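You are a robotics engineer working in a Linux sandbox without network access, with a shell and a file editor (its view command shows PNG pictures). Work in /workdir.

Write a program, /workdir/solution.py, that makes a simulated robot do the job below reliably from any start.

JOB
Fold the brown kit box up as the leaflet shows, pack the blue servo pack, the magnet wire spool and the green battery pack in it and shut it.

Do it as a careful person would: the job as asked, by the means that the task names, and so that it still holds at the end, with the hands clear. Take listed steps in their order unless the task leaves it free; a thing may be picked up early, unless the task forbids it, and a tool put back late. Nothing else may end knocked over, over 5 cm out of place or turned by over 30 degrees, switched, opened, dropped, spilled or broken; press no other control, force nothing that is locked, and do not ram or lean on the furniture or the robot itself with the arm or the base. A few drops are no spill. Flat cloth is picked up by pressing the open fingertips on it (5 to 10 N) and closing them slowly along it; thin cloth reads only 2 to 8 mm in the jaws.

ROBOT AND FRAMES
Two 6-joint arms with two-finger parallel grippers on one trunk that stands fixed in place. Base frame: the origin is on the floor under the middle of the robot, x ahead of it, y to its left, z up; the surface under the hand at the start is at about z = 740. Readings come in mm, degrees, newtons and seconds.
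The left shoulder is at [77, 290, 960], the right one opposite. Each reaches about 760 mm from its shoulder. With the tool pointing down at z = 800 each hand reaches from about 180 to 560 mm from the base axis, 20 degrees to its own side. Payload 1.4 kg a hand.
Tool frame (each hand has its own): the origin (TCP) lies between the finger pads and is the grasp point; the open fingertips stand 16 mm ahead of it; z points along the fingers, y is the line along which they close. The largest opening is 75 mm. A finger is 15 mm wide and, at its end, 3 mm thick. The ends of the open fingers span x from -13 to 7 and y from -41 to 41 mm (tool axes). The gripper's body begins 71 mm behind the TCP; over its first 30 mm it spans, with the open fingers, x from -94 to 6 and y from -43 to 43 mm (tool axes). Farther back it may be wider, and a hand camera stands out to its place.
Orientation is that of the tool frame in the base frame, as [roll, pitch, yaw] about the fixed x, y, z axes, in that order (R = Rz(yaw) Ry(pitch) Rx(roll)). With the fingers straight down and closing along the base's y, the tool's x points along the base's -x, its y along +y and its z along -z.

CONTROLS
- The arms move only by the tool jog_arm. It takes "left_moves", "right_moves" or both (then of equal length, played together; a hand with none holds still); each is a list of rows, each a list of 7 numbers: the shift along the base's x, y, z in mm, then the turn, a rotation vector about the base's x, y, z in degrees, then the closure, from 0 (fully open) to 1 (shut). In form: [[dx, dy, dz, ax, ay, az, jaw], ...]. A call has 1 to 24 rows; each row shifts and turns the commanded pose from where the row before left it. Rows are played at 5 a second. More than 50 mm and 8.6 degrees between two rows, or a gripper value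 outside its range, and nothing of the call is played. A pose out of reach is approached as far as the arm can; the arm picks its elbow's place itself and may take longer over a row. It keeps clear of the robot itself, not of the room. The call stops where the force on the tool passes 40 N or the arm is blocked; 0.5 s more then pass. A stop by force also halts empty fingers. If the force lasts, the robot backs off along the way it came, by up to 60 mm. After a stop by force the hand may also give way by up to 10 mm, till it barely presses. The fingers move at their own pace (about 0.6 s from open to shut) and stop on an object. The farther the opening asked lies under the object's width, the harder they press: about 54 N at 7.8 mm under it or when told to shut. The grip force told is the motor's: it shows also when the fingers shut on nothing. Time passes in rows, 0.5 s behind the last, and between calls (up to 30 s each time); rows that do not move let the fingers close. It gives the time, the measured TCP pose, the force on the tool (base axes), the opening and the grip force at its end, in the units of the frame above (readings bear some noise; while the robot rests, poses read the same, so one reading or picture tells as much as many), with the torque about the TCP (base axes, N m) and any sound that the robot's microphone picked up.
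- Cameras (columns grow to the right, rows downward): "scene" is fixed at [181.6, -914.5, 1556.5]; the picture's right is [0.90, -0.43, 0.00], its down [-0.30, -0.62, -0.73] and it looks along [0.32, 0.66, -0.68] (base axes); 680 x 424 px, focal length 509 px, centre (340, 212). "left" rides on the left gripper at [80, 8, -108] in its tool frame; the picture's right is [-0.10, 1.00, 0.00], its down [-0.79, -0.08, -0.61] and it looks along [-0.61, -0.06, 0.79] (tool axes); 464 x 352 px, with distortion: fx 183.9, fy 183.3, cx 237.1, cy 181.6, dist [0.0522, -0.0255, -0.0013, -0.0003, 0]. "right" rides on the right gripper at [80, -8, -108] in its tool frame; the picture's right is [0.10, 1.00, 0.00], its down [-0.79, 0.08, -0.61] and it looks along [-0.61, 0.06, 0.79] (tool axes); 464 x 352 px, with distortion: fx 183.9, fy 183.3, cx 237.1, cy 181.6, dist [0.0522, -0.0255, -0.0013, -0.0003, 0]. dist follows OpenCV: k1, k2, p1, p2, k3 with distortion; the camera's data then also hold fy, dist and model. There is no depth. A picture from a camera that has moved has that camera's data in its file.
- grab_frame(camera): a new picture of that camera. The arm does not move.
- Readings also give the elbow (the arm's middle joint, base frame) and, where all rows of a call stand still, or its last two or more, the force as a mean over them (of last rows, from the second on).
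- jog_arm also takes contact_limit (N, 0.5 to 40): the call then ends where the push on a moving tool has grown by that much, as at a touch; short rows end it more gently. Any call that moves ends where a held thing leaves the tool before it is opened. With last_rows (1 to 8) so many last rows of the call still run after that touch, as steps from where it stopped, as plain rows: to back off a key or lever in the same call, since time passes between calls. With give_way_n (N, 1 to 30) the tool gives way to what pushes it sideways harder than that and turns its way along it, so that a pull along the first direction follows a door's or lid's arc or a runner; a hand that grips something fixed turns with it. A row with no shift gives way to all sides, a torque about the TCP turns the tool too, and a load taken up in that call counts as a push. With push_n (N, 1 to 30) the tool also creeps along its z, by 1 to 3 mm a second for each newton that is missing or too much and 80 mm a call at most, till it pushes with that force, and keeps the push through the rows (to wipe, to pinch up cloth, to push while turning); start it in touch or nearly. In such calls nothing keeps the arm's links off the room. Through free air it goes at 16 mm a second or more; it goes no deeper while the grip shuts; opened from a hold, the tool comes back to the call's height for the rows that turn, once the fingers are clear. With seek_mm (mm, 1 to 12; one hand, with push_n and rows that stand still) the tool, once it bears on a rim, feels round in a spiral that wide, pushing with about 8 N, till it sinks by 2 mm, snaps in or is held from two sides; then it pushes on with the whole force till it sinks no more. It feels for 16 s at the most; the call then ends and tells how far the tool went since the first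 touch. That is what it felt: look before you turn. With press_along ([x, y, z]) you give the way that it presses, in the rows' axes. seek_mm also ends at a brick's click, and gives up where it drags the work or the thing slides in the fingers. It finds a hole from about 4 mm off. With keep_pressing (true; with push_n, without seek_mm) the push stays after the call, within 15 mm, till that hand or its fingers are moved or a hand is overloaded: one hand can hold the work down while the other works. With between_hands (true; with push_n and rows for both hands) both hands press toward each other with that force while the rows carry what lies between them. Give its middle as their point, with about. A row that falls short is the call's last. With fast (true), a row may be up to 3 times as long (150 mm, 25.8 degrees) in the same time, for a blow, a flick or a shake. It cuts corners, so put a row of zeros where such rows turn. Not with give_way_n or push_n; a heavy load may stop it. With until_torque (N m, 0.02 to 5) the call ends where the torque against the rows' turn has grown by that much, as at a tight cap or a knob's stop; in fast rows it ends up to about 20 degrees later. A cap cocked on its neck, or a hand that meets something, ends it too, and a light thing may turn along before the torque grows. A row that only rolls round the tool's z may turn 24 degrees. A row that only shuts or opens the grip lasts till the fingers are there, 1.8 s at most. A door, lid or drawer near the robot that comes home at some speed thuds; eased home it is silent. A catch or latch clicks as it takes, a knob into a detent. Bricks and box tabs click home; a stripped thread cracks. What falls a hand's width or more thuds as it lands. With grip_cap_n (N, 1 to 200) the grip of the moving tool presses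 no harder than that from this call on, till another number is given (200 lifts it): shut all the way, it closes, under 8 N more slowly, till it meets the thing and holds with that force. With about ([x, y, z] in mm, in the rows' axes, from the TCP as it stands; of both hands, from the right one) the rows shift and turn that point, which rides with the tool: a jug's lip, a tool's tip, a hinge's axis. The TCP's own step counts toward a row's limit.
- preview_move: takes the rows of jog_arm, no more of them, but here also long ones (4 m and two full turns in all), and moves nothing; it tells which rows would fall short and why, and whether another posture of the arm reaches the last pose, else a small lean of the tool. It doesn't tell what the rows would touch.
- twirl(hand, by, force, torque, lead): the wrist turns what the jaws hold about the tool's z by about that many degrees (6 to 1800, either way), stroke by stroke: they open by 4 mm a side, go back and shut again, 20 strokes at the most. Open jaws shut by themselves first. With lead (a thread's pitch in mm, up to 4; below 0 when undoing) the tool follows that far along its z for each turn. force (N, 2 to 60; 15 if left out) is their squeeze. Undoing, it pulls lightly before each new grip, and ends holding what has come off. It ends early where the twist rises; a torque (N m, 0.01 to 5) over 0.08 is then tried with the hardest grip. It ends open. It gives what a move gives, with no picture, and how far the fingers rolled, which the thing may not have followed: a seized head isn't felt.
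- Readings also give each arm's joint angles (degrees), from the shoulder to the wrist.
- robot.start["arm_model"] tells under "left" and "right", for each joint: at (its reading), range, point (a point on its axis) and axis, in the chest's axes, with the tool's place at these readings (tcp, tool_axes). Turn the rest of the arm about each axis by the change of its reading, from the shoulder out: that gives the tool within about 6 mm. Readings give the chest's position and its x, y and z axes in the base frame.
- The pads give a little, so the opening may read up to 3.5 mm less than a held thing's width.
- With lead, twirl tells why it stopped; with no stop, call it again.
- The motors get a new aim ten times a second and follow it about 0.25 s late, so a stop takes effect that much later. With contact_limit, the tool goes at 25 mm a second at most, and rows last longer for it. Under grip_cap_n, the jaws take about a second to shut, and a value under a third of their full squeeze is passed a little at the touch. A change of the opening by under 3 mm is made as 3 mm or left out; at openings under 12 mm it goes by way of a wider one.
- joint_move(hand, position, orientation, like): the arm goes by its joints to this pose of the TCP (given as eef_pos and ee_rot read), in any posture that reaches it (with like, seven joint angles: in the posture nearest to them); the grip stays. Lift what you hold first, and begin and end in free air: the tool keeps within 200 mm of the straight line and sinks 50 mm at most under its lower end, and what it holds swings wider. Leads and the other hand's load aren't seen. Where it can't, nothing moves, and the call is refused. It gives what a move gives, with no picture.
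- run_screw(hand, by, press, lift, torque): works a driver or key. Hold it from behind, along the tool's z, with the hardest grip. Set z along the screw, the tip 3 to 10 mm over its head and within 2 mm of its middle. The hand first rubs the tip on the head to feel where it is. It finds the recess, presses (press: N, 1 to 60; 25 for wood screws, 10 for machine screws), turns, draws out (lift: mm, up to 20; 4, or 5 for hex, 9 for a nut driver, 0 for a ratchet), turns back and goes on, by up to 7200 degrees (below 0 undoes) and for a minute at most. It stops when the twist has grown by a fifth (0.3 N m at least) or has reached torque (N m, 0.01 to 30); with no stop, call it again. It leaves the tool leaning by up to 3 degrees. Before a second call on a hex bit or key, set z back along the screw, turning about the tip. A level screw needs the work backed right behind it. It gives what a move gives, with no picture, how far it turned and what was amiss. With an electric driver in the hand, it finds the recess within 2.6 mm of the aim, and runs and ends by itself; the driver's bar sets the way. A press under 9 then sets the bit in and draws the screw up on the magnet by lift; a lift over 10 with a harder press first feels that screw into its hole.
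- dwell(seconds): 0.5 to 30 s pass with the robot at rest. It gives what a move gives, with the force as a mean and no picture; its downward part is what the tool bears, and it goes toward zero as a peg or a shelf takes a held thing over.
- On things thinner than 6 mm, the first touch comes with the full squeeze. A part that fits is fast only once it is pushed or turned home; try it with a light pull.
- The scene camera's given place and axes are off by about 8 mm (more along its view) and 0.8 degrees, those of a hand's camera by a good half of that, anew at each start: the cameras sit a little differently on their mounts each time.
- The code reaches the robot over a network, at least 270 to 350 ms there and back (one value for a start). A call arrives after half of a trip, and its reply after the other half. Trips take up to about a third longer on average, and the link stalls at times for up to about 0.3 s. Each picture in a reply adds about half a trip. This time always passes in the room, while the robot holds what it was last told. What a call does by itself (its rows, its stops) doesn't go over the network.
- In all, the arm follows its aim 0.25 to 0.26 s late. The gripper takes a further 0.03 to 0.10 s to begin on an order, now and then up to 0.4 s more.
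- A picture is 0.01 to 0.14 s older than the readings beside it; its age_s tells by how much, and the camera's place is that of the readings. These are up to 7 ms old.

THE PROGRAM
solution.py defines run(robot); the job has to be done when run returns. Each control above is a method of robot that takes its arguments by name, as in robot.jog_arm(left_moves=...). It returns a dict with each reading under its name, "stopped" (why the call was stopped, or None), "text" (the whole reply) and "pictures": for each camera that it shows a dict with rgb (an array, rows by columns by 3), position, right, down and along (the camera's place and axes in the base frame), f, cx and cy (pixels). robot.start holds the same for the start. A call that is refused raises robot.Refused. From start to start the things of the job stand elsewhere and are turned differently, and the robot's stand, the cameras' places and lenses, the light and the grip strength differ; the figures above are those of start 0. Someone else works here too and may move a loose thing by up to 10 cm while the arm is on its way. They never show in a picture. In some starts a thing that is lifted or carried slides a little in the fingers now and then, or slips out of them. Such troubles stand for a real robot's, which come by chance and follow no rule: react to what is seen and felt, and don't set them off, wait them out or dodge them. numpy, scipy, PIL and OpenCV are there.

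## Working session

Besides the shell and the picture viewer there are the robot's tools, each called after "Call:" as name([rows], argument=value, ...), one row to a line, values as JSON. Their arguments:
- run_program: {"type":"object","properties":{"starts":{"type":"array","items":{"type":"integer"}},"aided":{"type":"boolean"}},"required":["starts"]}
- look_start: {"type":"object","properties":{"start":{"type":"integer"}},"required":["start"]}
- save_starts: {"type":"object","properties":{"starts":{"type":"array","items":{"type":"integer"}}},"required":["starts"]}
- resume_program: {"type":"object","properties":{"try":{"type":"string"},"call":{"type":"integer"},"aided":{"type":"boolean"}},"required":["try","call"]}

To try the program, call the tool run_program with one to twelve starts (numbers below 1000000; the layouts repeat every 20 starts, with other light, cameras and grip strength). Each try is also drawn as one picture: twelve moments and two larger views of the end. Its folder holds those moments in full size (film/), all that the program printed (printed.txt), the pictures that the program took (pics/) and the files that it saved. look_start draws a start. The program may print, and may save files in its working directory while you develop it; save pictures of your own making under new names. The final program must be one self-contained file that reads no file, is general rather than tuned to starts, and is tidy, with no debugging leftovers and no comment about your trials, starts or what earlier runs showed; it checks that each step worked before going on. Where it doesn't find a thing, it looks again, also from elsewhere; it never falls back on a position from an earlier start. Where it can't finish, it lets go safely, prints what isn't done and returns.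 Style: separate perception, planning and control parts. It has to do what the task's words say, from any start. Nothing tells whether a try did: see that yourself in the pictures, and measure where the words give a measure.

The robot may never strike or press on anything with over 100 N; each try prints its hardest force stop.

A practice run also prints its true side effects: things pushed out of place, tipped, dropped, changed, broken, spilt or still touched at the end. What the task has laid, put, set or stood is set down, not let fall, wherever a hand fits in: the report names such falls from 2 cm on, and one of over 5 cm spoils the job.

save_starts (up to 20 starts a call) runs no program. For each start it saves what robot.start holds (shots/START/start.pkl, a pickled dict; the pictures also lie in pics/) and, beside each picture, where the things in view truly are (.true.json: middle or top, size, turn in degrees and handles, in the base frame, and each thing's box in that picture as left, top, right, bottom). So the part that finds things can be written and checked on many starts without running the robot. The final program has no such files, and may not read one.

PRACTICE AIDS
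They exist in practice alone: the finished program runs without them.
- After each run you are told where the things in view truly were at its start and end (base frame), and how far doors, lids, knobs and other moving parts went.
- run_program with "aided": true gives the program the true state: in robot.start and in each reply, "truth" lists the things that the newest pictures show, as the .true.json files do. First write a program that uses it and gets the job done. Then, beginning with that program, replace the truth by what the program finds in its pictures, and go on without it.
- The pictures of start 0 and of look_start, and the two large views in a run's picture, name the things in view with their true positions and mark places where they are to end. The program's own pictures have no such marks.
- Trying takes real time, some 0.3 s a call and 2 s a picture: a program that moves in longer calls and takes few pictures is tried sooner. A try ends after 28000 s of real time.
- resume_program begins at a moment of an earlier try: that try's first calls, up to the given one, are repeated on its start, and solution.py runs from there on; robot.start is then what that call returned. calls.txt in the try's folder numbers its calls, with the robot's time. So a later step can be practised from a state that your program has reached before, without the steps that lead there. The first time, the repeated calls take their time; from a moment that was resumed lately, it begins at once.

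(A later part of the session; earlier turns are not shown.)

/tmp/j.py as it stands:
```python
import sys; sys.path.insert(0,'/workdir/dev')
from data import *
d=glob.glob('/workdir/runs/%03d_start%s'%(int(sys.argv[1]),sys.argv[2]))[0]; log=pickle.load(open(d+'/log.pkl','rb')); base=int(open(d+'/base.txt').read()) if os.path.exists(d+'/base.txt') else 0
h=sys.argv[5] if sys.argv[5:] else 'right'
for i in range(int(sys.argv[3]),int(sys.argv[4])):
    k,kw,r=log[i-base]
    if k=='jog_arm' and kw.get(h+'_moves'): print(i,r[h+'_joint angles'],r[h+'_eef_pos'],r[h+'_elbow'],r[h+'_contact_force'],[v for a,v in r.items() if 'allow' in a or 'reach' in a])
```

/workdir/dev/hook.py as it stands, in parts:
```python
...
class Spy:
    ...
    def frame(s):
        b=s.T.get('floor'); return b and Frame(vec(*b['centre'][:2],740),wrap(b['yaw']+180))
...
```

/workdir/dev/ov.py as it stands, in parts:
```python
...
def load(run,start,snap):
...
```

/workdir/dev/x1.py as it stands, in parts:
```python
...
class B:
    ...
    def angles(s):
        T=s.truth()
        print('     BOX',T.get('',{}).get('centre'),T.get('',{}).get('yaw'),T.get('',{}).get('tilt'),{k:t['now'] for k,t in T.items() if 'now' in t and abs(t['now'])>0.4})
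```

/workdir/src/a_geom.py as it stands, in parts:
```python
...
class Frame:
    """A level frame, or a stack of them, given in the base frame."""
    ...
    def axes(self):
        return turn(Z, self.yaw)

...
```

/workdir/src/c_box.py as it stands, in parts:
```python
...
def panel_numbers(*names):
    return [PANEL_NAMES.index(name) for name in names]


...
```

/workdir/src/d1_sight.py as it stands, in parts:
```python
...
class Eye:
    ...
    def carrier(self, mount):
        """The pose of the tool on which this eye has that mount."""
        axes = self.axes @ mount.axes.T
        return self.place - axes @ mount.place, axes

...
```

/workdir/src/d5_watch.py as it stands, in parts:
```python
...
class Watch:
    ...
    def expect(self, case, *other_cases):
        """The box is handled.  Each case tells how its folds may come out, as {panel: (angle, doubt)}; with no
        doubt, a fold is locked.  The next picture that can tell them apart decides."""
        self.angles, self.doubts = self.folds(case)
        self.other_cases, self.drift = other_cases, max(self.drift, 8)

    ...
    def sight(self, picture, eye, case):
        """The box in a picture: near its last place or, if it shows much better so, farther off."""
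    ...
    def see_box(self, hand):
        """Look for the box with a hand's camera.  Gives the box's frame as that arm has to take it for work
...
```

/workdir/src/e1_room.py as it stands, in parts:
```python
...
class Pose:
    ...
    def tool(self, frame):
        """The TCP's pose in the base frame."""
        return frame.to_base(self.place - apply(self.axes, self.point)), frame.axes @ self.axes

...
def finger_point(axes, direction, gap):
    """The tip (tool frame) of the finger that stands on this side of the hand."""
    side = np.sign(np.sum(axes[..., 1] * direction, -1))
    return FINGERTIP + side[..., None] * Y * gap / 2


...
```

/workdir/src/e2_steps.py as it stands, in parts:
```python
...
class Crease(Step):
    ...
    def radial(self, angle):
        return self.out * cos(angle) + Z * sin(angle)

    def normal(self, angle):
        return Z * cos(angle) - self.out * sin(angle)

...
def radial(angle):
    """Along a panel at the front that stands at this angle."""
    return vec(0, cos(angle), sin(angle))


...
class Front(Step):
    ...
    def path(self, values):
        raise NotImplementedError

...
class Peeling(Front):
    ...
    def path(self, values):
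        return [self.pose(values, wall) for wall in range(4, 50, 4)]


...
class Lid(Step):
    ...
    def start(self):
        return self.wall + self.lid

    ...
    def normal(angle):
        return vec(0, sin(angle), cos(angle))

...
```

```bash
cd /workdir; cat src/d5_watch.py src/d2_fit.py; cat dev/ov.py; ls runs/081_start12 runs/081_start12/pics | head -70
```

```text
# =====================================================================================================
# Perception: what is known of the work place
# =====================================================================================================

class Watch:
    """Keeps the box's frame and folds, the clutter and the parts' places (of packed ones: in the box frame) up to
    date from pictures."""

    def __init__(self, robot):
        self.robot = robot
        self.cameras = {hand: HandCamera(hand, robot.start) for hand in HANDS}
        self.chains = {hand: camera.chain for hand, camera in self.cameras.items()}
        self.palettes, self.latest, self.places, self.packed = {}, {}, {}, {}
        self.frame, self.drift, self.clutter = BASE, 0.0, []
        self.angles, self.doubts = np.zeros((2, len(PANELS)))
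        self.other_cases = []

    def grab(self, camera):
        return Picture(self.robot.grab_frame(camera=camera)["pictures"][camera])

    def angle(self, panel):
        return self.angles[PANEL_NAMES.index(panel)]

    def sure_of(self, panels):
        return (self.doubts[panel_numbers(*panels)] < KNOWN).all()

    def expect(self, case, *other_cases):
        """The box is handled.  Each case tells how its folds may come out, as {panel: (angle, doubt)}; with no
        doubt, a fold is locked.  The next picture that can tell them apart decides."""
        self.angles, self.doubts = self.folds(case)
        self.other_cases, self.drift = other_cases, max(self.drift, 8)

    def folds(self, case):
        angles, doubts = self.angles.copy(), self.doubts.copy()
        for number, fold in zip(panel_numbers(*case), case.values()):
            angles[number], doubts[number] = fold
        return angles, doubts

    def disturb(self, panel, doubt):
        number = PANEL_NAMES.index(panel)
        if self.doubts[number] or not self.angles[number]:
            self.doubts[number] = max(doubt, self.doubts[number])

    def loose_panels(self):
        return [name for name in PANEL_NAMES if not self.sure_of([name])]

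    def place_of(self, part):
        return self.frame.carrying(self.packed[part]) if part in self.packed else self.places.get(part)

    def note_part(self, part, place):
        self.places.pop(part, None)
        self.packed.pop(part, None)
        if place and part.fits_at(self.frame.relative(place)):
            self.packed[part] = self.frame.relative(place)
        elif place:
            self.places[part] = place

    def slabs(self, box=True, without=None):
        parts = [Slab(patch(self.place_of(part).to_base(part.outline()[0]), 4), part.size[2] + CARD)
                 for part in PARTS if part is not without and (part in self.places or part in self.packed and box)]
        return self.clutter + parts + (box_slabs(self.frame, self.angles) if box else [])

    def guess_frame(self, pictures):
        """A first frame for the flat blank, from a picture of the scene camera."""
        picture = pictures[-1].tint(Palette.learn(pictures))
        eye = picture.eye.from_base(Frame(vec(380, 30, TABLE_Z), 0.0))
        seen = BoxFit(picture, Sighting(eye, pose_play(eye, 60, 17, 6, 0.6), self.angles, self.doubts)).solve(6000)
        spin = picture.eye.axes @ seen.eye.axes.T
        ray = spin @ -seen.eye.place
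        return Frame(picture.eye.place + ray * (TABLE_Z - picture.eye.place[2]) / ray[2], heading(spin @ X)), seen.good

    def survey(self, scene, pictures):
        """Measure the arms and map the table from each hand's pictures; tells whether that came out well."""
        frame, found = self.guess_frame(scene)
        views = {self.cameras[hand]: [] for hand in pictures}
        for camera, seen in views.items():
            self.palettes[camera.hand] = Palette.learn(pictures[camera.hand])
            for picture in pictures[camera.hand]:
                self.latest[camera.hand] = picture.tint(self.palettes[camera.hand])
                eye = picture.eye.from_base(frame)
                play = pose_play(eye, *((15, 1.5) if found else (60, 15)), 10, 4, eye.place + 60 * Z)
                seen.append((picture, BoxFit(picture, Sighting(eye, play, self.angles, self.doubts)).solve(2500 if found else 8000)))
            if sum(sighting.good for _, sighting in seen) < 3:
                return False
        self.frame, misfit = calibrate(frame, views)
        eyes = [(picture, sighting.eye.to_base(self.frame)) for seen in views.values() for picture, sighting in seen if sighting.good]
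        for part in PARTS:
            place, fit = max((find_part(picture, eye, part) for picture, eye in eyes), key=lambda find: find[1])
            if fit > PART_FOUND:
                self.places[part] = place
        self.clutter = [find_clutter(eyes, self.frame, self.places.values())]
        return misfit < 1.5

    def box_fit(self, picture, eye, drift, case):
        eye = eye.from_base(self.frame)
        return BoxFit(picture, Sighting(eye, pose_play(eye, drift, drift / 3, 3.5, 0.8), *self.folds(case)))

    def foresee(self, hand, position, axes):
        """What a picture from this pose of the hand would leave in doubt."""
        fit = self.box_fit(self.latest[hand], self.cameras[hand].mount.on(position, axes), max(self.drift, 8), {})
        return fit.sighting(fit.start, foreseen=True)

    def sight(self, picture, eye, case):
        """The box in a picture: near its last place or, if it shows much better so, farther off."""
        seen = self.box_fit(picture, eye, self.drift + 2, case).solve(600 + int(40 * self.drift))
        if seen.match < 0.8:
            moved = self.box_fit(picture, eye, 55, case).solve(5000)
            turned = norm(turn_of(moved.eye.axes @ eye.from_base(self.frame).axes.T))
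            if moved.match > 0.75 and moved.support > 1.3 * seen.support + 8 and turned < 50:
                return moved
        return seen

    def see_box(self, hand):
        """Look for the box with a hand's camera.  Gives the box's frame as that arm has to take it for work
        under its fingers, or None if the picture doesn't tell."""
        camera = self.cameras[hand]
        picture = self.latest[hand] = self.grab(hand).tint(self.palettes[hand])
        seen, *rivals = sorted((self.sight(picture, camera.eye(picture), case) for case in ({}, *self.other_cases)),
                               key=lambda sighting: -sighting.evidence)
        if any(seen.evidence - rival.evidence < 4 and np.abs(seen.angles - rival.angles).max() > 25 for rival in rivals):
            return None
        (position, axes), (own_position, own_axes) = camera.tool(picture), seen.eye.carrier(camera.mount)
        spin = axes @ own_axes.T
        spot = (position + axes @ FINGERTIP) * vec(1, 1, 0) + TABLE_Z * Z
        own_spot = own_position + spin.T @ (spot - position)
        if not seen.good or seen.doubt_at(own_spot) > 4:
            return None
        yaw = heading(spin @ X)
        self.frame = Frame((position - spin @ own_position) * vec(1, 1, 0) + TABLE_Z * Z, yaw)
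        self.angles, self.other_cases = np.minimum(seen.angles, STEEPEST), []
        self.doubts = np.where(seen.doubts > 0, np.maximum(seen.doubts, 2), 0)
        self.drift = min(self.drift, seen.doubt_at(ZERO))
        return Frame(spot - turn(Z, yaw) @ own_spot, yaw)

    def see_parts(self, hand, parts):
        """Look for parts with a hand's camera; gives those that it shows well.  In the box, the walls hide so much of
        them that only a plain shift counts."""
        picture = self.latest[hand] = self.grab(hand).tint(self.palettes[hand])
        eye = self.cameras[hand].eye(picture)
        finds = {part: find_part(picture, eye, part) for part in parts}
        found = {part: place for part, (place, fit) in finds.items() if fit > PART_FOUND and norm(place.origin - eye.place) < 480}
        for part, place in found.items():
            if part not in self.packed or norm((place.origin - self.place_of(part).origin)[:2]) > 15:
                self.note_part(part, place)
        return found


# =====================================================================================================
# Perception: the box in a picture
# =====================================================================================================

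KNOWN = 4.0    # a fold that is known to within this many degrees helps to place the box
STEEPEST = 102.0    # no fold comes to rest beyond this
ALL_PANELS = list(range(len(PANELS)))


class Edges:
    """The rim points of a shape that a camera sees.  Those with no card behind them make the outline."""

    def __init__(self, picture, eye, shape, panels):
        keep = np.isin(RIMS.panel, panels) & ((RIMS.crease == 0) | (np.abs(shape.angles[RIMS.crease]) > 25))
        panel, flat, crease, slot, end = RIMS.panel[keep], RIMS.place[keep], RIMS.crease[keep] > 0, RIMS.slot[keep], RIMS.slot_end[keep]
        axes, middle = shape.axes[panel], shape.place(panel, flat)
        outward, along = apply(axes, RIMS.normal[keep]), apply(axes, RIMS.along[keep])
        across = np.cross(along, middle - eye.place)
        across *= (np.sign((across * outward).sum(-1)) / norm(across))[:, None]
        slant = (across * axes[..., 2]).sum(-1)
        face = np.sign(slant)[:, None] * CARD / 2 * Z
        behind = shape.first_hit(eye.place, shape.place(panel, flat + face) + 4 * across, panel)
        outline = (behind > 1000) & ~slot & ~end
        hidden = shape.first_hit(eye.place, middle, panel) < np.where(crease, -5, -1)
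        flat = flat + face * outline[:, None]
        points = shape.place(panel, flat)
        pixels = picture.project(eye, points)
        run, aside = (picture.project(eye, points + way) - pixels for way in (along, across))
        normal = run[:, ::-1] * vec(1, -1) / np.maximum(norm(run), 1e-6)[:, None]
        scale = (aside * normal).sum(-1)
        band = 1.2 + CARD / 2 * np.abs(scale) * np.where(slot, 1, np.abs(slant) * ~crease)
        weight = np.minimum(norm(run), 1) * np.select([end, outline | slot, crease], [2.5, 1, 0.3], 0.7)
        keep = ~hidden & (outline | crease | slot | end | (behind > 6))
        self.panel, self.flat, self.points, self.across, self.pixels, self.normal, self.band, self.weight, self.outline, self.slot, self.end = (
            values[keep] for values in (panel, flat, points, across, pixels, normal * np.sign(scale)[:, None], band, weight, outline, slot, end))

    def profiles(self, picture, offsets):
        """How well the picture shows each edge at these offsets (-1 to 1), and whether that place can be seen."""
        def at(image, beside):
            return sample(image, self.pixels[:, None] + self.normal[:, None] * (offsets + beside)[..., None])

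        band, outline, slot, end = (values[:, None] for values in (self.band, self.outline, self.slot, self.end))
        border = np.maximum(at(picture.card, -1.5) - at(picture.card, 1.5),
                            (at(picture.table, 1.5) - at(picture.table, -1.5)) * at(picture.card, -2 * band))
        before, on, after = (at(picture.light, way * band) for way in (-1, 0, 1))
        on_card = np.minimum(at(picture.card, -band - 1), at(picture.card, band + 1))
        line = np.tanh((np.abs(before - on) + np.abs(after - on)) / 0.3) * on_card
        gap = np.maximum(1 - at(picture.card, 0), np.tanh(np.abs(on - (before + after) / 2) / 0.2)) * on_card
        fit = np.select([end, outline, slot], [border, border - 0.5 * at(picture.table, -3), gap],
                        line - 0.5 * (at(picture.table, -band - 2) + at(picture.table, band + 2)))
        return fit, at(picture.clear, 0)

    def evidence(self, picture):
        fit, seen = self.profiles(picture, vec(-1, 0, 1))
        return ((fit.max(1) - 0.3) * seen[:, 1]) @ self.weight


def pose_play(eye, slide, spin, shift, tilt, pivot=None):
    """The twists of a camera that a slid box and a camera that is off its given pose can make, one per column."""
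    lever = -(eye.place if pivot is None else pivot)
    return np.column_stack([np.r_[slide * X, ZERO], np.r_[slide * Y, ZERO], np.r_[ZERO, spin * Z]]
                           + [np.r_[shift * axis, ZERO] for axis in (X, Y, Z)]
                           + [np.r_[np.cross(np.radians(tilt) * axis, lever), tilt * axis] for axis in (X, Y, Z)])


@dataclass
class Sighting:
    """The camera's pose in the box frame and the folds, how far they are in doubt, and how much of the outline
    was found where it belongs."""
    eye: Eye
    play: np.ndarray
    angles: np.ndarray
    doubts: np.ndarray
    support: float = 0.0
    match: float = 0.0
    evidence: float = 0.0

    @property
    def good(self):
        return self.match > 0.6 and self.support > 12

    def doubt_at(self, point):
        """How far a point that is fixed to the camera may be off on the table."""
        return norm((self.play[:3].T + np.cross(np.radians(self.play[3:].T), point))[:, :2].ravel())


class BoxFit:
    """Fits an expected sighting to a picture.  The unknowns count in units of their doubt: first the columns
    of the camera's play, then the folds."""

    def __init__(self, picture, expected):
        self.picture, self.expected = picture, expected
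        self.free = np.flatnonzero(expected.doubts > 0.2)
        self.twists = expected.play.shape[1]
        self.loose = [k for k in self.free if expected.doubts[k] > KNOWN]
        self.steady = sorted(set(ALL_PANELS) - {k for number in self.loose for k in carried_by(number)})
        self.start = np.zeros(self.twists + len(self.free))

    def eye(self, values):
        return self.expected.eye.moved(values[..., :self.twists] @ self.expected.play.T)

    def shape(self, values):
        angles = self.expected.angles.copy()
        angles[self.free] += self.expected.doubts[self.free] * values[self.twists:]
        return Shape(angles)

    def edges(self, values, panels=ALL_PANELS):
        return Edges(self.picture, self.eye(values), self.shape(values), panels)

    def slopes(self, values, edges):
        """How far each edge moves in the picture for a unit of each unknown."""
        moved = [self.picture.project(self.eye(step), self.shape(step).place(edges.panel, edges.flat))
                 for step in values + 0.02 * np.eye(len(values))]
        return ((moved - edges.pixels) * edges.normal).sum(-1).T / 0.02

    def align(self, values, panels, count):
        """The likeliest camera pose for the outline, found by sampling ever more narrowly."""
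        picture, edges = self.picture, self.edges(values, panels)
        points, across, weight = (column[edges.outline][::2] for column in (edges.points, edges.across, edges.weight))
        side = (picture.card - 0.5 * picture.table - 0.5 * (1 - picture.card)) * picture.clear
        random = np.random.default_rng(0)
        draws = np.vstack([values[:self.twists], 1.3 * random.normal(size=(count, self.twists))])
        for spread, margin in ((0.5, 14), (0.3, 10), (0.18, 7), (0.1, 5), (0.06, 4), (0.035, 3), (0, 2.5)):
            eyes = self.eye(draws)
            inside, outside = (sample(side, picture.project(eyes, points + way * margin * across)) for way in (-1, 1))
            merit = (np.minimum(inside, 0.3) - np.maximum(outside, -0.3) + np.maximum(inside, 0) * np.maximum(-outside, 0)) @ weight
            best = draws[np.argsort(0.3 * (draws ** 2).sum(-1) - merit)[:count // 40]]
            draws = best[random.integers(len(best), size=count // 2) // 2] + spread * random.normal(size=(count // 2, self.twists))
            draws = np.vstack([best, draws])
        return np.r_[best[0], values[self.twists:]]

    def find_folds(self, values):
        """Search each loose fold through its range, from the floor outward."""
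        values = values.copy()
        for number in self.loose:
            later = {k for other in self.loose if other > number for k in carried_by(other)}
            panels = [k for k in carried_by(number) if k not in later]
            index = self.twists + list(self.free).index(number)
            angle, doubt = self.expected.angles[number], self.expected.doubts[number]
            steps = np.arange(-2.6, np.clip((STEEPEST - angle) / doubt, 0, 2.6), 2 / doubt)
            merits = [self.edges(np.where(np.arange(len(values)) == index, step, values), panels).evidence(self.picture) for step in steps]
            values[index] = steps[np.argmax(merits - 0.5 * steps ** 2)]
        return values

    def polish(self, values, panels, reaches):
        """Draw the edges onto the nearest ones in the picture."""
        for reach in reaches:
            edges = self.edges(values, panels)
            offsets = np.arange(-reach, reach + 0.1, 0.5)
            fit, seen = edges.profiles(self.picture, offsets)
            peak = (np.maximum(fit, 0) * seen * np.exp(-0.5 * (offsets / reach) ** 2)) ** 6
            peak *= np.abs(offsets - offsets[peak.argmax(1), None]) <= 2
            offset = peak @ offsets / (peak.sum(1) + 1e-12)
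            found = (fit * seen).max(1) > 0.35
            slopes, change = self.slopes(values, edges), 0 * values
            for _ in range(4):
                weight = 0.3 * edges.weight * found / (1 + ((slopes @ change - offset) / (reach / 2.5)) ** 2)
                change = np.linalg.solve(slopes.T @ (weight[:, None] * slopes) + np.eye(len(values)), slopes.T @ (weight * offset) - values)
            values = values + change
        return values

    def sighting(self, values, foreseen=False):
        """What is known at these values; if foreseen, what would be known with all edges found."""
        edges = self.edges(values)
        fit, seen = edges.profiles(self.picture, vec(-1.5, -0.75, 0, 0.75, 1.5))
        due = edges.weight * (seen.min(1) > 0.9)
        found = due * (foreseen | (fit.max(1) > 0.35))
        slopes = self.slopes(values, edges)
        spread = np.linalg.inv(slopes.T @ (0.1 * found[:, None] * slopes) + np.eye(len(values)))
        doubts = self.expected.doubts.copy()
        doubts[self.free] *= np.sqrt(np.diag(spread)[self.twists:])
        play = self.expected.play @ np.linalg.cholesky(spread[:self.twists, :self.twists])
        support = found @ edges.outline
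        return Sighting(self.eye(values), play, self.shape(values).angles, doubts, support, support / max(due @ edges.outline, 1),
                        edges.evidence(self.picture))

    def solve(self, count=600):
        """Try several ways to begin, and keep the fit that explains the picture best."""
        starts = [self.polish(self.align(self.start, self.steady, count), self.steady, (5, 3))]
        if self.loose:
            guess = self.find_folds(self.start)
            starts += [self.align(self.start, ALL_PANELS, count), self.align(guess, ALL_PANELS, count), self.polish(guess, ALL_PANELS, (7, 5))]
        fits = [self.polish(self.find_folds(values), ALL_PANELS, (5, 4, 3, 2.5)) for values in starts]
        return self.sighting(max(fits, key=lambda values: self.edges(values).evidence(self.picture) - 0.5 * values @ values))
"""ov.py RUN START snap i j k: fit with the true folds, overlay"""
import sys; sys.path.insert(0,'/workdir/dev')
from data import *
def load(run,start,snap):
    d=glob.glob('/workdir/runs/%03d_start%s'%(run,start))[0]; log=pickle.load(open(d+'/log.pkl','rb'))
    base=int(open(d+'/base.txt').read()) if os.path.exists(d+'/base.txt') else 0
    st=pickle.load(open(d+'/snap_%s.pkl'%snap,'rb')); w=Watch.__new__(Watch); w.cameras={}
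    for h in HANDS:
        c=w.cameras[h]=HandCamera.__new__(HandCamera); c.hand=h; c.chain=Chain(h,st['cams'][h][0]); c.mount=Eye(*st['cams'][h][1:3]); c.stated=Eye(*st['cams'][h][3:])
    w.palettes={h:Palette(**p) for h,p in st['pal'].items()}; w.latest={}; w.frame=Frame(**st['frame']); w.drift,w.angles,w.doubts=st['drift'],st['angles'],st['doubts']; w.other_cases=[]; w.places={}; w.packed={}
    T=dict(pickle.load(open(open(d+'/snapfrom.txt').read(),'rb'))['T']) if base else {}; out={}
    for i,(k,kw,r) in enumerate(log):
        T.update({tname(t['name']):t for t in r.get('truth',[])})
        if k=='grab_frame' and kw['camera']!='scene':
            b=T['floor']; out[i+base]=(kw['camera'],r['pictures'][kw['camera']],Frame(vec(*b['centre'][:2],740),wrap(b['yaw']+180)),vec(*[T.get(n,{}).get('now',0) if n!='floor' else 0 for n in PANEL_NAMES]))
    return w,out
if __name__=='__main__':
    w,out=load(int(sys.argv[1]),sys.argv[2],sys.argv[3]); ims=[]
    for i in map(int,sys.argv[4:]):
        h,data,f,a=out[i]; p=Picture(data).tint(w.palettes[h]); w.frame=f; w.angles=a; w.doubts=np.where(np.abs(a)>3,2.,0); w.drift=12
        s=w.sight(p,w.cameras[h].eye(p),{}); ims.append(overlay(p,s.eye,s.angles,'%d m%.2f/%.0f'%(i,s.match,s.support),sc=1.1)); print(i,'%.2f'%s.match,(s.angles-a).round(0))
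    grid(ims,3)
runs/081_start12:
base.txt
calls.txt
film
film.png
log.pkl
out.txt
pics
printed.txt
snap_5.pkl
snap_6.pkl
snap_7.pkl
snap_8.pkl
snap_9.pkl
snapfrom.txt
solution.py

runs/081_start12/pics:
461_left.json
461_left.png
463_left.json
463_left.png
467_left.json
467_left.png
469_left.json
469_left.png
473_right.json
473_right.png
480_right.json
480_right.png
482_right.json
482_right.png
486_right.json
486_right.png
491_left.json
491_left.png
496_left.json
496_left.png
499_left.json
499_left.png
502_left.json
502_left.png
505_right.json
505_right.png
510_right.json
510_right.png
513_right.json
513_right.png
515_right.json
515_right.png
521_right.json
521_right.png
524_right.json
524_right.png
529_left.json
529_left.png
532_left.json
532_left.png
535_right.json
535_right.png
537_right.json
537_right.png
554_right.json
554_right.png
563_right.json
563_right.png
572_right.json
572_right.png
582_right.json
582_right.png
```

```bash
cd /workdir; python dev/ov.py 81 12 8 493 502 511 521 530 534 538; cat dev/data.py | head -40
```

```text
493 0.94 [ 0.  1. -0. -0. -0. -1.  1.  0.  0.  0. -0.  4.  0.  0.  0.]
502 0.92 [ 0.  0. -0. -0. -1. -1.  1.  0.  0.  0. -0.  4. -0.  0.  0.]
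511 0.96 [ 0.  1. -0.  0. -0. -1.  0.  0.  0.  0. -0.  3.  0.  0.  0.]
521 0.93 [ 0.  1.  0.  0. -0. -1. -1.  0.  0.  0. -0.  2.  0.  0. -0.]
"""pictures of earlier runs with the truth"""
import glob,pickle,sys,time,os
exec(''.join(open(f).read() for f in sorted(glob.glob('/workdir/src/*.py'))))
np.set_printoptions(precision=1,suppress=True,linewidth=220)
def tname(n):
    n=n.replace('brown kit box','').strip()
    return {'':'floor','lid flap':'flap'}.get(n,n.replace('left','far').replace('right','near').replace('lid wing','wing'))
def pics(run):
    """yields dict(cam,data,state,frame,angles,fresh,T,i)"""
    log=pickle.load(open(glob.glob('/workdir/runs/'+run+'*/log.pkl')[0] if '_' not in run else '/workdir/runs/'+run+'/log.pkl','rb'))
    T={}; st=None; out=[]
    for i,(k,d,r) in enumerate(log):
        seen={tname(t['name']):t for t in r.get('truth',[])}; T.update(seen)
        if 'left_eef_pos' in r: st=r
        for cam,data in (r.get('pictures') or {}).items():
            if st is None or 'floor' not in T: continue
            b=T['floor']; out.append(dict(cam=cam,data=data,state=st,frame=Frame(vec(*b['centre'][:2],740),wrap(b['yaw']+180)),
                angles=vec(*[T.get(n,{}).get('now',np.nan) if n!='floor' else 0 for n in PANEL_NAMES]),fresh=np.array([n in seen for n in PANEL_NAMES]),T=dict(T),i=i,run=run))
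    return out
def grid(ims,cols,out='/workdir/view/a.png'):
    ims=list(ims)
    while len(ims)%cols: ims.append(np.zeros_like(ims[0]))
    cv2.imwrite(out,np.vstack([np.hstack(ims[i:i+cols]) for i in range(0,len(ims),cols)]))
def overlay(p,eye,angles,text='',flip=True,sc=1.4):
    im=cv2.resize(p.rgb[...,::-1].clip(0,255).astype(np.uint8),None,fx=sc,fy=sc,interpolation=cv2.INTER_CUBIC); e=Edges(p,eye,Shape(angles),range(15))
    for x,o,c in zip(e.pixels,e.outline,sample(p.clear,e.pixels)):
        if c>.5: cv2.circle(im,tuple(np.round(((x+.5)*sc-.5)*8).astype(int).tolist()),9,(0,0,255) if o else (255,255,0),-1,cv2.LINE_AA,3)
    if im.shape[1]/im.shape[0]<1.5: im=im[::-1,::-1].copy()
    else: im=cv2.resize(im[int(60*sc):int(320*sc),int(70*sc):int(413*sc)],(round(464*sc),round(352*sc)))
    cv2.putText(im,text,(4,18),0,.55,(0,255,255),2); return imTraceback (most recent call last):
  File "/workdir/dev/ov.py", line 20, in <module>
    h,data,f,a=out[i]; p=Picture(data).tint(w.palettes[h]); w.frame=f; w.angles=a; w.doubts=np.where(np.abs(a)>3,2.,0); w.drift=12
               ~~~^^^
KeyError: 530
```

View /workdir/view/a.png

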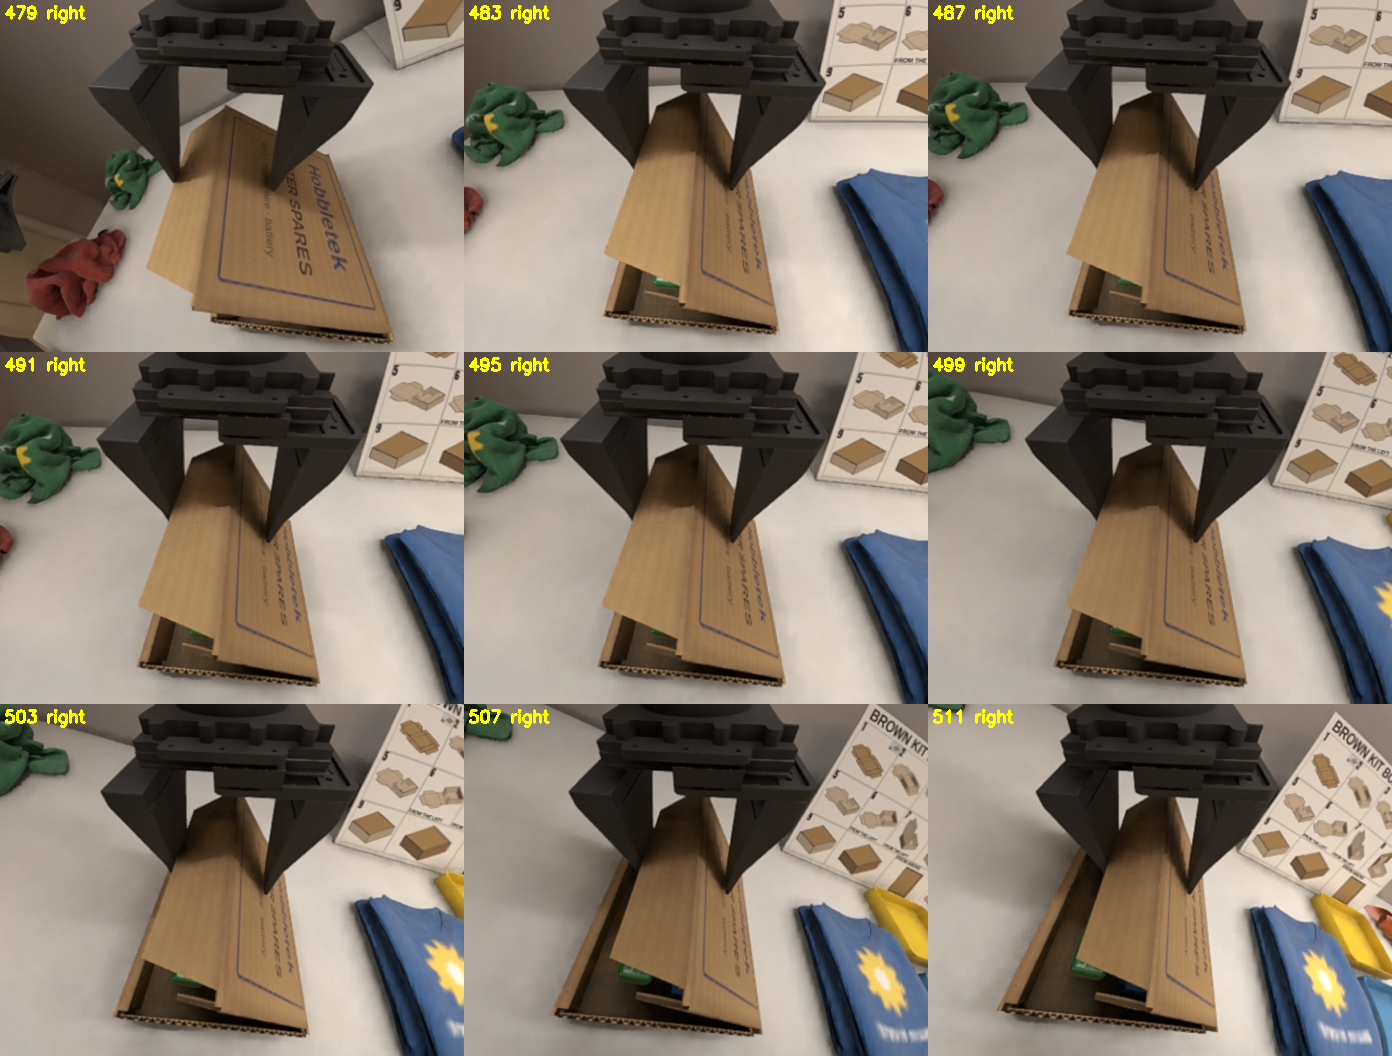

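```bash
cd /workdir; cat > /tmp/ih.py <<'E'
import sys; sys.path.insert(0,'/workdir/dev')
from ov import *
for run in (81,80,79,78):
    try: w,out=load(run,'12','8')
    except Exception as e: print(run,e); continue
    n0=pickle.load(open(glob.glob('/workdir/runs/%03d_start12'%run)[0]+'/snap_8.pkl','rb'))['n']
    a0,d0=w.angles.copy(),w.doubts.copy(); N=panel_numbers(*LID_FOLDS)
    for i,(h,data,f,a) in out.items():
        if i<n0 or a[N[0]]+a[N[1]]<120: continue
        class R:
            def grab_frame(s,camera): return {'pictures':{camera:data}}
        w.robot=R(); w.frame=Frame(f.origin+vec(-10,-5,0),f.yaw); w.angles,w.doubts=a0.copy(),d0.copy(); w.drift=8
        w.expect({"back wall":(87,4),"lid":(70,9),"flap":(75,16),"far wing":(90,2),"near wing":(90,2)})
        t=time.time(); r=w.see_box(h)
        print(run,i,'T',a[N].round(0),None if r is None else (w.angles[N].round(0),w.doubts[N].round(0),(w.frame.origin-f.origin)[:2].round(0),(r.origin-f.origin).round(0)),'%.1fs'%(time.time()-t))
E
python /tmp/ih.py; grep -n "STEEPEST" src/*.py
```

```text
81 493 T [87. 69. 74.] (array([87., 68., 74.]), array([2., 2., 2.]), array([-12.,  -2.]), array([-12.,  -2.,   1.])) 1.8s
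81 502 T [88. 70. 66.] (array([88., 69., 66.]), array([2., 2., 2.]), array([-10.,  -2.]), array([-10.,  -2.,   2.])) 1.9s
81 511 T [85. 72. 74.] (array([86., 69., 76.]), array([2., 2., 2.]), array([-15.,  -3.]), array([-15.,  -3.,   2.])) 0.7s
81 521 T [84. 67. 85.] (array([84., 65., 83.]), array([2., 2., 2.]), array([-12.,  -1.]), array([-12.,  -1.,  -1.])) 0.6s
81 534 T [90. 73. 90.] (array([88., 73., 87.]), array([2., 2., 3.]), array([-12.,   0.]), array([-12.,   0.,   2.])) 0.6s
81 538 T [87. 84. 92.] (array([87., 83., 98.]), array([2., 2., 2.]), array([-10.,  -2.]), array([-10.,  -2.,   2.])) 0.6s
81 546 T [88. 95. 85.] (array([86., 91., 59.]), array([2., 2., 2.]), array([-11.,   1.]), array([-11.,   1.,   2.])) 0.7s
81 548 T [88. 95. 85.] (array([87., 87., 75.]), array([ 2.,  2., 16.]), array([-9., -1.]), array([-9., -1.,  0.])) 0.6s
80 483 T [90. 42. 71.] (array([86., 45., 72.]), array([2., 2., 2.]), array([-14.,   2.]), array([-14.,   2.,   0.])) 0.6s
80 487 T [90. 60. 62.] (array([90., 59., 62.]), array([2., 2., 2.]), array([-13.,  -2.]), array([-13.,  -2.,   0.])) 0.6s
80 491 T [86. 77. 69.] (array([86., 76., 68.]), array([2., 2., 2.]), array([-12.,  -5.]), array([-12.,  -5.,   1.])) 1.7s
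80 495 T [90. 83. 54.] (array([79., 94., 62.]), array([2., 2., 2.]), array([-17.,  11.]), array([-17.,  11.,   3.])) 2.1s
80 499 T [87. 90. 16.] None 1.7s
79 491 T [90. 31. 74.] (array([88., 59., 78.]), array([2., 6., 6.]), array([-13.,   1.]), array([-13.,   1.,  -4.])) 1.7s
79 495 T [90. 35. 74.] (array([89., 75., 64.]), array([2., 5., 8.]), array([-14.,   1.]), array([-14.,   1.,  -2.])) 1.7s
79 499 T [90. 39. 75.] (array([91., 45., 85.]), array([2., 2., 2.]), array([-14.,  -0.]), array([-14.,  -0.,  -1.])) 1.7s
79 503 T [90. 41. 82.] (array([89., 42., 75.]), array([2., 2., 3.]), array([-14.,   0.]), array([-13.,   0.,  -4.])) 0.7s
79 507 T [90. 52. 89.] (array([83., 51., 88.]), array([2., 2., 3.]), array([-14.,   0.]), array([-14.,  -0.,  -3.])) 0.6s
79 511 T [90. 59. 94.] (array([80., 57., 94.]), array([2., 2., 2.]), array([-13.,   1.]), array([-13.,   1.,  -2.])) 0.6s
79 515 T [90. 60. 94.] (array([81., 58., 93.]), array([2., 2., 2.]), array([-14.,   0.]), array([-14.,   0.,  -3.])) 0.6s
79 519 T [86. 41. 59.] (array([86., 62., 58.]), array([2., 5., 6.]), array([-14.,  -2.]), array([-14.,  -2.,  -1.])) 1.8s
79 524 T [83. 37. 79.] (array([83., 81., 75.]), array([2., 4., 6.]), array([-14.,  -0.]), array([-14.,  -0.,  -0.])) 1.7s
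79 528 T [87. 37. 74.] (array([86., 65., 83.]), array([2., 5., 4.]), array([-13.,   1.]), array([-13.,   1.,  -3.])) 1.7s
79 532 T [90. 35. 73.] (array([87., 58., 80.]), array([2., 4., 4.]), array([-13.,   2.]), array([-13.,   2.,  -6.])) 1.7s
79 536 T [90. 36. 72.] (array([87., 68., 76.]), array([2., 6., 6.]), array([-14.,   2.]), array([-14.,   2.,  -5.])) 1.8s
79 540 T [90. 37. 76.] (array([87., 59., 85.]), array([2., 4., 3.]), array([-14.,   2.]), array([-14.,   2.,  -6.])) 1.7s
79 544 T [90. 38. 80.] (array([91., 72., 86.]), array([2., 6., 7.]), array([-13.,   1.]), array([-13.,   1.,  -0.])) 1.8s
79 548 T [89. 43. 87.] (array([89., 75., 82.]), array([2., 5., 5.]), array([-14.,   2.]), array([-14.,   2.,  -2.])) 1.7s
79 552 T [89. 44. 88.] (array([86., 47., 76.]), array([2., 3., 5.]), array([-12.,   3.]), array([-12.,   2.,  -6.])) 0.6s
79 556 T [89. 46. 85.] (array([88., 47., 80.]), array([2., 2., 3.]), array([-12.,   2.]), array([-12.,   2.,  -4.])) 0.6s
79 560 T [90. 44. 91.] (array([91., 66., 97.]), array([2., 4., 2.]), array([-12.,   2.]), array([-12.,   2.,  -3.])) 1.8s
src/d2_fit.py:8:STEEPEST = 102.0    # no fold comes to rest beyond this
src/d2_fit.py:142:            steps = np.arange(-2.6, np.clip((STEEPEST - angle) / doubt, 0, 2.6), 2 / doubt)
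src/d5_watch.py:132:        self.angles, self.other_cases = np.minimum(seen.angles, STEEPEST), []
```

```bash
cd /workdir; cat > /tmp/ih.py <<'E'
import sys; sys.path.insert(0,'/workdir/dev')
from ov import *
for run in (81,80):
    w,out=load(run,'12','8'); d=glob.glob('/workdir/runs/%03d_start12'%run)[0]; log=pickle.load(open(d+'/log.pkl','rb')); base=int(open(d+'/base.txt').read())
    n0=pickle.load(open(d+'/snap_8.pkl','rb'))['n']
    a0,d0=w.angles.copy(),w.doubts.copy(); N=panel_numbers(*LID_FOLDS)
    for i,(h,data,f,a) in out.items():
        if i<n0 or a[N[0]]+a[N[1]]<120: continue
        class R:
            def grab_frame(s,camera): return {'pictures':{camera:data}}
        w.robot=R(); w.frame=Frame(f.origin+vec(-10,-5,0),f.yaw); w.angles,w.doubts=a0.copy(),d0.copy(); w.drift=8
        w.expect({"back wall":(a[N[0]],2),"lid":(a[N[1]],2),"flap":(a[N[2]],2),"far wing":(90,2),"near wing":(90,2)})
        r=w.see_box(h)
        if r is None: continue
        rd=[x[2] for x in log[:i-base] if 'right_eef_pos' in x[2]][-1]
        cam=w.cameras[h]; pic=w.latest[h]; s=w.sight(pic,cam.eye(pic),{}); pos,ax=s.eye.carrier(cam.mount); g=rd['right_gripper_width']
        bw,lid,fl=a[N]; A=bw+lid; C=vec(0,-74.5,1.5)+49.2*Lid.radial(bw)+139*Lid.radial(A)
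        o=[]
        for side in (-1,1):
            t=pos+ax@finger_point(ax,side*Y,g)-C; o.append(vec(t@Lid.radial(A),t@Lid.normal(A)).round(0))
        t=pos+ax@finger_point(ax,Y,g)-C; p2,a2=cam.tool(pic); lean=lambda ax:np.degrees(np.arctan2(-ax[1,2],-ax[2,2]))
        print(run,i,'T',a[N].round(0),'gap %.0f'%g,'rear',o[0],'fore',o[1],'on flap',vec(t@Lid.radial(A+fl),t@Lid.normal(A+fl)).round(0),'lean seen %.0f read %.0f'%(lean(ax),lean(r.axes.T@a2)),'x %.0f'%t[0])
E
python /tmp/ih.py
```

```text
81 493 T [87. 69. 74.] gap 49 rear [-37.  -4.] fore [ 7. 18.] on flap [19. -2.] lean seen 2 read 2 x 5
81 502 T [88. 70. 66.] gap 47 rear [-37.  -5.] fore [ 8. 12.] on flap [14. -2.] lean seen -1 read -1 x 5
81 511 T [85. 72. 74.] gap 51 rear [-32.  -4.] fore [ 9. 26.] on flap [27. -2.] lean seen 13 read 13 x 7
81 521 T [84. 67. 85.] gap 56 rear [-33.  -4.] fore [ 1. 40.] on flap [40.  3.] lean seen 23 read 23 x 3
81 534 T [90. 73. 90.] gap 54 rear [-43.  -4.] fore [ 2. 25.] on flap [25. -1.] lean seen 16 read 16 x -14
81 538 T [87. 84. 92.] gap 46 rear [-41.  -4.] fore [ 1. 14.] on flap [14. -1.] lean seen 14 read 14 x -15
81 546 T [88. 95. 85.] gap 58 rear [-60. -68.] fore [ -2. -77.] on flap [-77.  -5.] lean seen -6 read -6 x -12
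81 548 T [88. 95. 85.] gap 55 rear [-145. -119.] fore [-105. -157.] on flap [-166.   90.] lean seen -40 read -40 x -14
80 483 T [90. 42. 71.] gap 56 rear [-40.  -4.] fore [ 9. 22.] on flap [24. -2.] lean seen -20 read -20 x 3
80 487 T [90. 60. 62.] gap 56 rear [-34.  -5.] fore [15. 21.] on flap [25. -3.] lean seen -2 read -2 x 1
80 491 T [86. 77. 69.] gap 56 rear [-38.  -4.] fore [12. 22.] on flap [24. -3.] lean seen 10 read 10 x 1
80 495 T [90. 83. 54.] gap 56 rear [-37.  -4.] fore [15. 17.] on flap [22. -2.] lean seen 16 read 16 x 6
80 499 T [87. 90. 16.] gap 58 rear [-33.  -4.] fore [25. -6.] on flap [ 23. -13.] lean seen -5 read -5 x 1
```

```bash
cd /workdir; python - <<'E'
import pickle,glob
s=pickle.load(open(sorted(glob.glob('shots/*/start.pkl'))[0],'rb'))
for j in s['arm_model']['right']['joints'] if 'joints' in s['arm_model']['right'] else s['arm_model']['right']: print(j)
E
python /tmp/j.py 81 12 524 545; python - <<'E'
import pickle,glob
log=pickle.load(open('/workdir/runs/081_start12/log.pkl','rb')); base=int(open('/workdir/runs/081_start12/base.txt').read())
for i in (533,535,536): print(log[i-base][2]['text'][:900])
E
```

```text
at
range
point
axis
slides
tcp
tool_axes
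524 [58.3, 47.4, 0.0, 65.3, 65.4, 90.9, 37.2] [269.1, 84.0, 858.3] [172.9, -118.1, 1139.1] [-4.8, -6.4, 3.8] [[80.0, -160.0]]
525 [58.8, 49.3, 0.0, 61.7, 70.1, 94.4, 37.8] [271.3, 75.9, 859.2] [173.9, -112.0, 1132.1] [0.3, 1.2, 3.5] [[80.0, -160.0]]
526 [59.2, 52.4, 0.0, 57.5, 72.5, 94.8, 38.3] [271.6, 81.0, 854.3] [177.0, -103.0, 1121.0] [-4.0, -6.7, 4.2] [[110.0, -130.0], [80.0, -160.0]]
527 [59.8, 54.1, 0.0, 54.3, 76.3, 97.7, 39.1] [272.8, 75.4, 855.4] [178.1, -98.0, 1115.1] [-4.5, -7.8, 4.4] [[80.0, -160.0]]
528 [60.3, 56.4, 0.0, 50.6, 80.1, 100.2, 39.9] [273.9, 71.1, 855.6] [179.1, -92.0, 1106.0] [-4.5, -8.4, 4.5] [[80.0, -160.0]]
529 [60.6, 58.0, 0.0, 47.8, 82.8, 101.8, 40.4] [274.8, 68.4, 855.8] [180.2, -86.9, 1100.1] [-3.4, -8.1, 5.2] [[70.0, -160.0]]
530 [61.9, 63.8, 0.0, 40.7, 82.9, 102.2, 41.3] [275.6, 89.7, 836.4] [180.9, -72.9, 1077.0] [1.7, 2.6, 1.1] [[70.0, -160.0]]
531 [62.0, 63.9, 0.0, 40.7, 82.7, 102.2, 41.4] [275.0, 90.1, 836.1] [181.0, -73.0, 1075.8] [0.3, 2.6, 2.6] [[100.0, -130.0], [70.0, -160.0]]
532 [62.9, 67.8, 0.0, 34.5, 83.0, 103.3, 42.3] [278.8, 106.9, 827.8] [180.1, -65.0, 1060.0] [-5.1, -10.1, 0.9] [[70.0, -10.0]]
533 [63.4, 69.0, 0.0, 31.8, 82.7, 105.2, 42.8] [283.9, 114.8, 827.8] [178.9, -61.9, 1055.0] [-5.5, -11.9, 4.0] [[70.0, 0.0]]
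535 [63.5, 71.6, 0.0, 25.9, 81.6, 106.5, 43.0] [296.5, 133.0, 828.3] [181.1, -58.1, 1043.1] [-3.8, -6.1, 13.3] [[70.0, -10.0]]
536 [63.0, 67.5, 0.0, 33.4, 77.8, 106.1, 42.8] [297.9, 128.0, 830.9] [179.9, -65.0, 1060.9] [3.8, 6.7, 9.8] [[70.0, -30.0]]
537 [62.4, 65.3, 0.0, 41.1, 76.4, 102.8, 42.0] [283.6, 109.8, 817.5] [180.0, -69.9, 1070.0] [2.3, 2.9, 2.2] [[70.0, -160.0]]
539 [60.7, 59.0, 0.0, 54.7, 68.2, 98.1, 39.2] [277.6, 96.9, 811.4] [179.8, -85.0, 1095.8] [3.9, 8.3, 1.1] [[80.0, -160.0]]
540 [58.4, 53.2, 0.0, 65.7, 58.6, 92.3, 36.2] [278.9, 93.5, 809.6] [181.1, -103.0, 1117.9] [3.5, 5.9, 1.1] [[80.0, -160.0]]
541 [55.6, 47.6, 0.0, 76.6, 48.4, 85.0, 33.3] [280.5, 89.4, 810.0] [181.1, -123.0, 1138.0] [3.9, 4.4, 1.5] [[80.0, -150.0]]
542 [55.9, 48.5, 0.0, 75.3, 49.6, 85.3, 34.2] [278.1, 90.8, 808.1] [181.9, -120.0, 1135.0] [-2.8, -5.6, 2.6] [[80.0, -160.0]]
543 [56.0, 48.6, 0.0, 75.3, 49.5, 85.4, 34.2] [278.1, 91.1, 807.1] [182.1, -118.9, 1135.1] [-0.2, -3.0, 8.8] [[80.0, -160.0]]
544 [55.8, 43.6, 0.0, 68.4, 58.7, 85.5, 34.1] [283.7, 97.0, 874.6] [172.9, -132.9, 1151.0] [0.8, 1.2, -1.7] [[80.0, -160.0]]
time_s: 1209.5
left_eef_pos: [289.9, 349.2, 922.4]
left_ee_rot: [179.3, 0.9, -179.3]
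left_contact_force: [2.9, 1.1, 0.0]
left_ft_torque: [-0.01, 0.06, -0.05]
left_gripper_width: 75.0
left_finger_force: 0.1
left_joint angles: [-10.0, 2.0, 0.0, 115.6, 61.4, 90.5, -9.3]
left_elbow: [89.1, 305.1, 1223.9]
right_eef_pos: [283.9, 114.8, 827.8]
right_ee_rot: [-166.3, 7.6, -158.0]
right_contact_force: [-5.5, -11.9, 4.0]
right_ft_torque: [0.66, -0.37, -0.03]
right_gripper_width: 53.5
right_finger_force: 2.4
right_joint angles: [63.4, 69.0, 0.0, 31.8, 82.7, 105.2, 42.8]
right_elbow: [178.9, -61.9, 1055.0]
right joints allow a turn about the tool's z of: [70.0, 0.0]
chest position: [-0.2, -0.1, 959.8]
chest axes: [[1.0, 0.0, 0.0001], [0.0, 1.0, 0.0001], [-0.0001, -0.0001, 1.0]]
time_s: 1211.6
left_eef_pos: [289.8, 349.2, 922.4]
left_ee_rot: [179.3, 0.9, -179.3]
left_contact_force: [3.6, 1.0, 0.5]
left_ft_torque: [0.01, 0.03, -0.06]
left_gripper_width: 75.0
left_finger_force: 0.0
left_joint angles: [-10.0, 2.0, 0.0, 115.6, 61.4, 90.5, -9.3]
left_elbow: [89.1, 305.1, 1223.9]
right_eef_pos: [296.5, 133.0, 828.3]
right_ee_rot: [-168.4, 11.8, -158.4]
right_contact_force: [-3.8, -6.1, 13.3]
right_ft_torque: [0.57, -0.52, -0.11]
right_gripper_width: 54.0
right_finger_force: 5.4
right_joint angles: [63.5, 71.6, 0.0, 25.9, 81.6, 106.5, 43.0]
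right_elbow: [181.1, -58.1, 1043.1]
right joints allow a turn about the tool's z of: [70.0, -10.0]
chest position: [-0.3, -0.1, 959.8]
chest axes: [[1.0, 0.0, 0.0002], [0.0, 1.0, 0.0001], [-0.0002, -0.0001, 1.0]]
time_s: 1213.2
left_eef_pos: [289.7, 349.1, 922.4]
left_ee_rot: [179.3, 0.9, -179.3]
left_contact_force: [2.2, 0.5, 1.4]
left_ft_torque: [0.03, 0.01, -0.07]
left_gripper_width: 75.0
left_finger_force: 0.0
left_joint angles: [-10.0, 2.0, 0.0, 115.6, 61.4, 90.5, -9.3]
left_elbow: [89.1, 305.1, 1223.9]
right_eef_pos: [297.9, 128.0, 830.9]
right_ee_rot: [-169.0, 11.9, -158.9]
right_contact_force: [3.8, 6.7, 9.8]
right_ft_torque: [-0.14, -0.01, 0.02]
right_gripper_width: 50.2
right_finger_force: 6.2
right_joint angles: [63.0, 67.5, 0.0, 33.4, 77.8, 106.1, 42.8]
right_elbow: [179.9, -65.0, 1060.9]
right joints allow a turn about the tool's z of: [70.0, -30.0]
chest position: [-0.1, 0.0, 959.8]
chest axes: [[1.0, 0.0, 0.0], [0.0, 1.0, 0.0], [0.0, 0.0, 1.0]]
```

```bash
cd /workdir; python - <<'E'
import pickle,glob,numpy as np
s=pickle.load(open(sorted(glob.glob('shots/*/start.pkl'))[0],'rb'))
print(s['arm_model']['right']['range'])
# largest and least readings of each joint in all logs
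mx=np.full(7,-999.);mn=np.full(7,999.);P=[]
for p in sorted(glob.glob('runs/*/log.pkl'))[-60:]:
    try: log=pickle.load(open(p,'rb'))
    except Exception: continue
    for k,kw,r in log:
        for h in ('left','right'):
            q=r.get(h+'_joint angles')
            if q: mx=np.maximum(mx,q);mn=np.minimum(mn,q);P.append(q[4])
print(mn,mx); print(np.histogram(P,bins=np.arange(74,92,1)))
E
```

```text
[[-148.0, 173.0], [-88.0, 118.0], [0.0, 0.0], [2.0, 175.0], [-88.0, 88.0], [2.0, 178.0], [-118.0, 118.0]]
[ -31.7   -8.8    0.    19.9  -29.6   40.4 -108.5] [ 66.9  79.8   0.  157.9  87.4 139.3 117.3]
(array([78, 56, 57, 60, 54, 44, 38, 27, 30, 26, 26,  4,  7,  2,  0,  0,  0]), array([74, 75, 76, 77, 78, 79, 80, 81, 82, 83, 84, 85, 86, 87, 88, 89, 90,
       91]))
```

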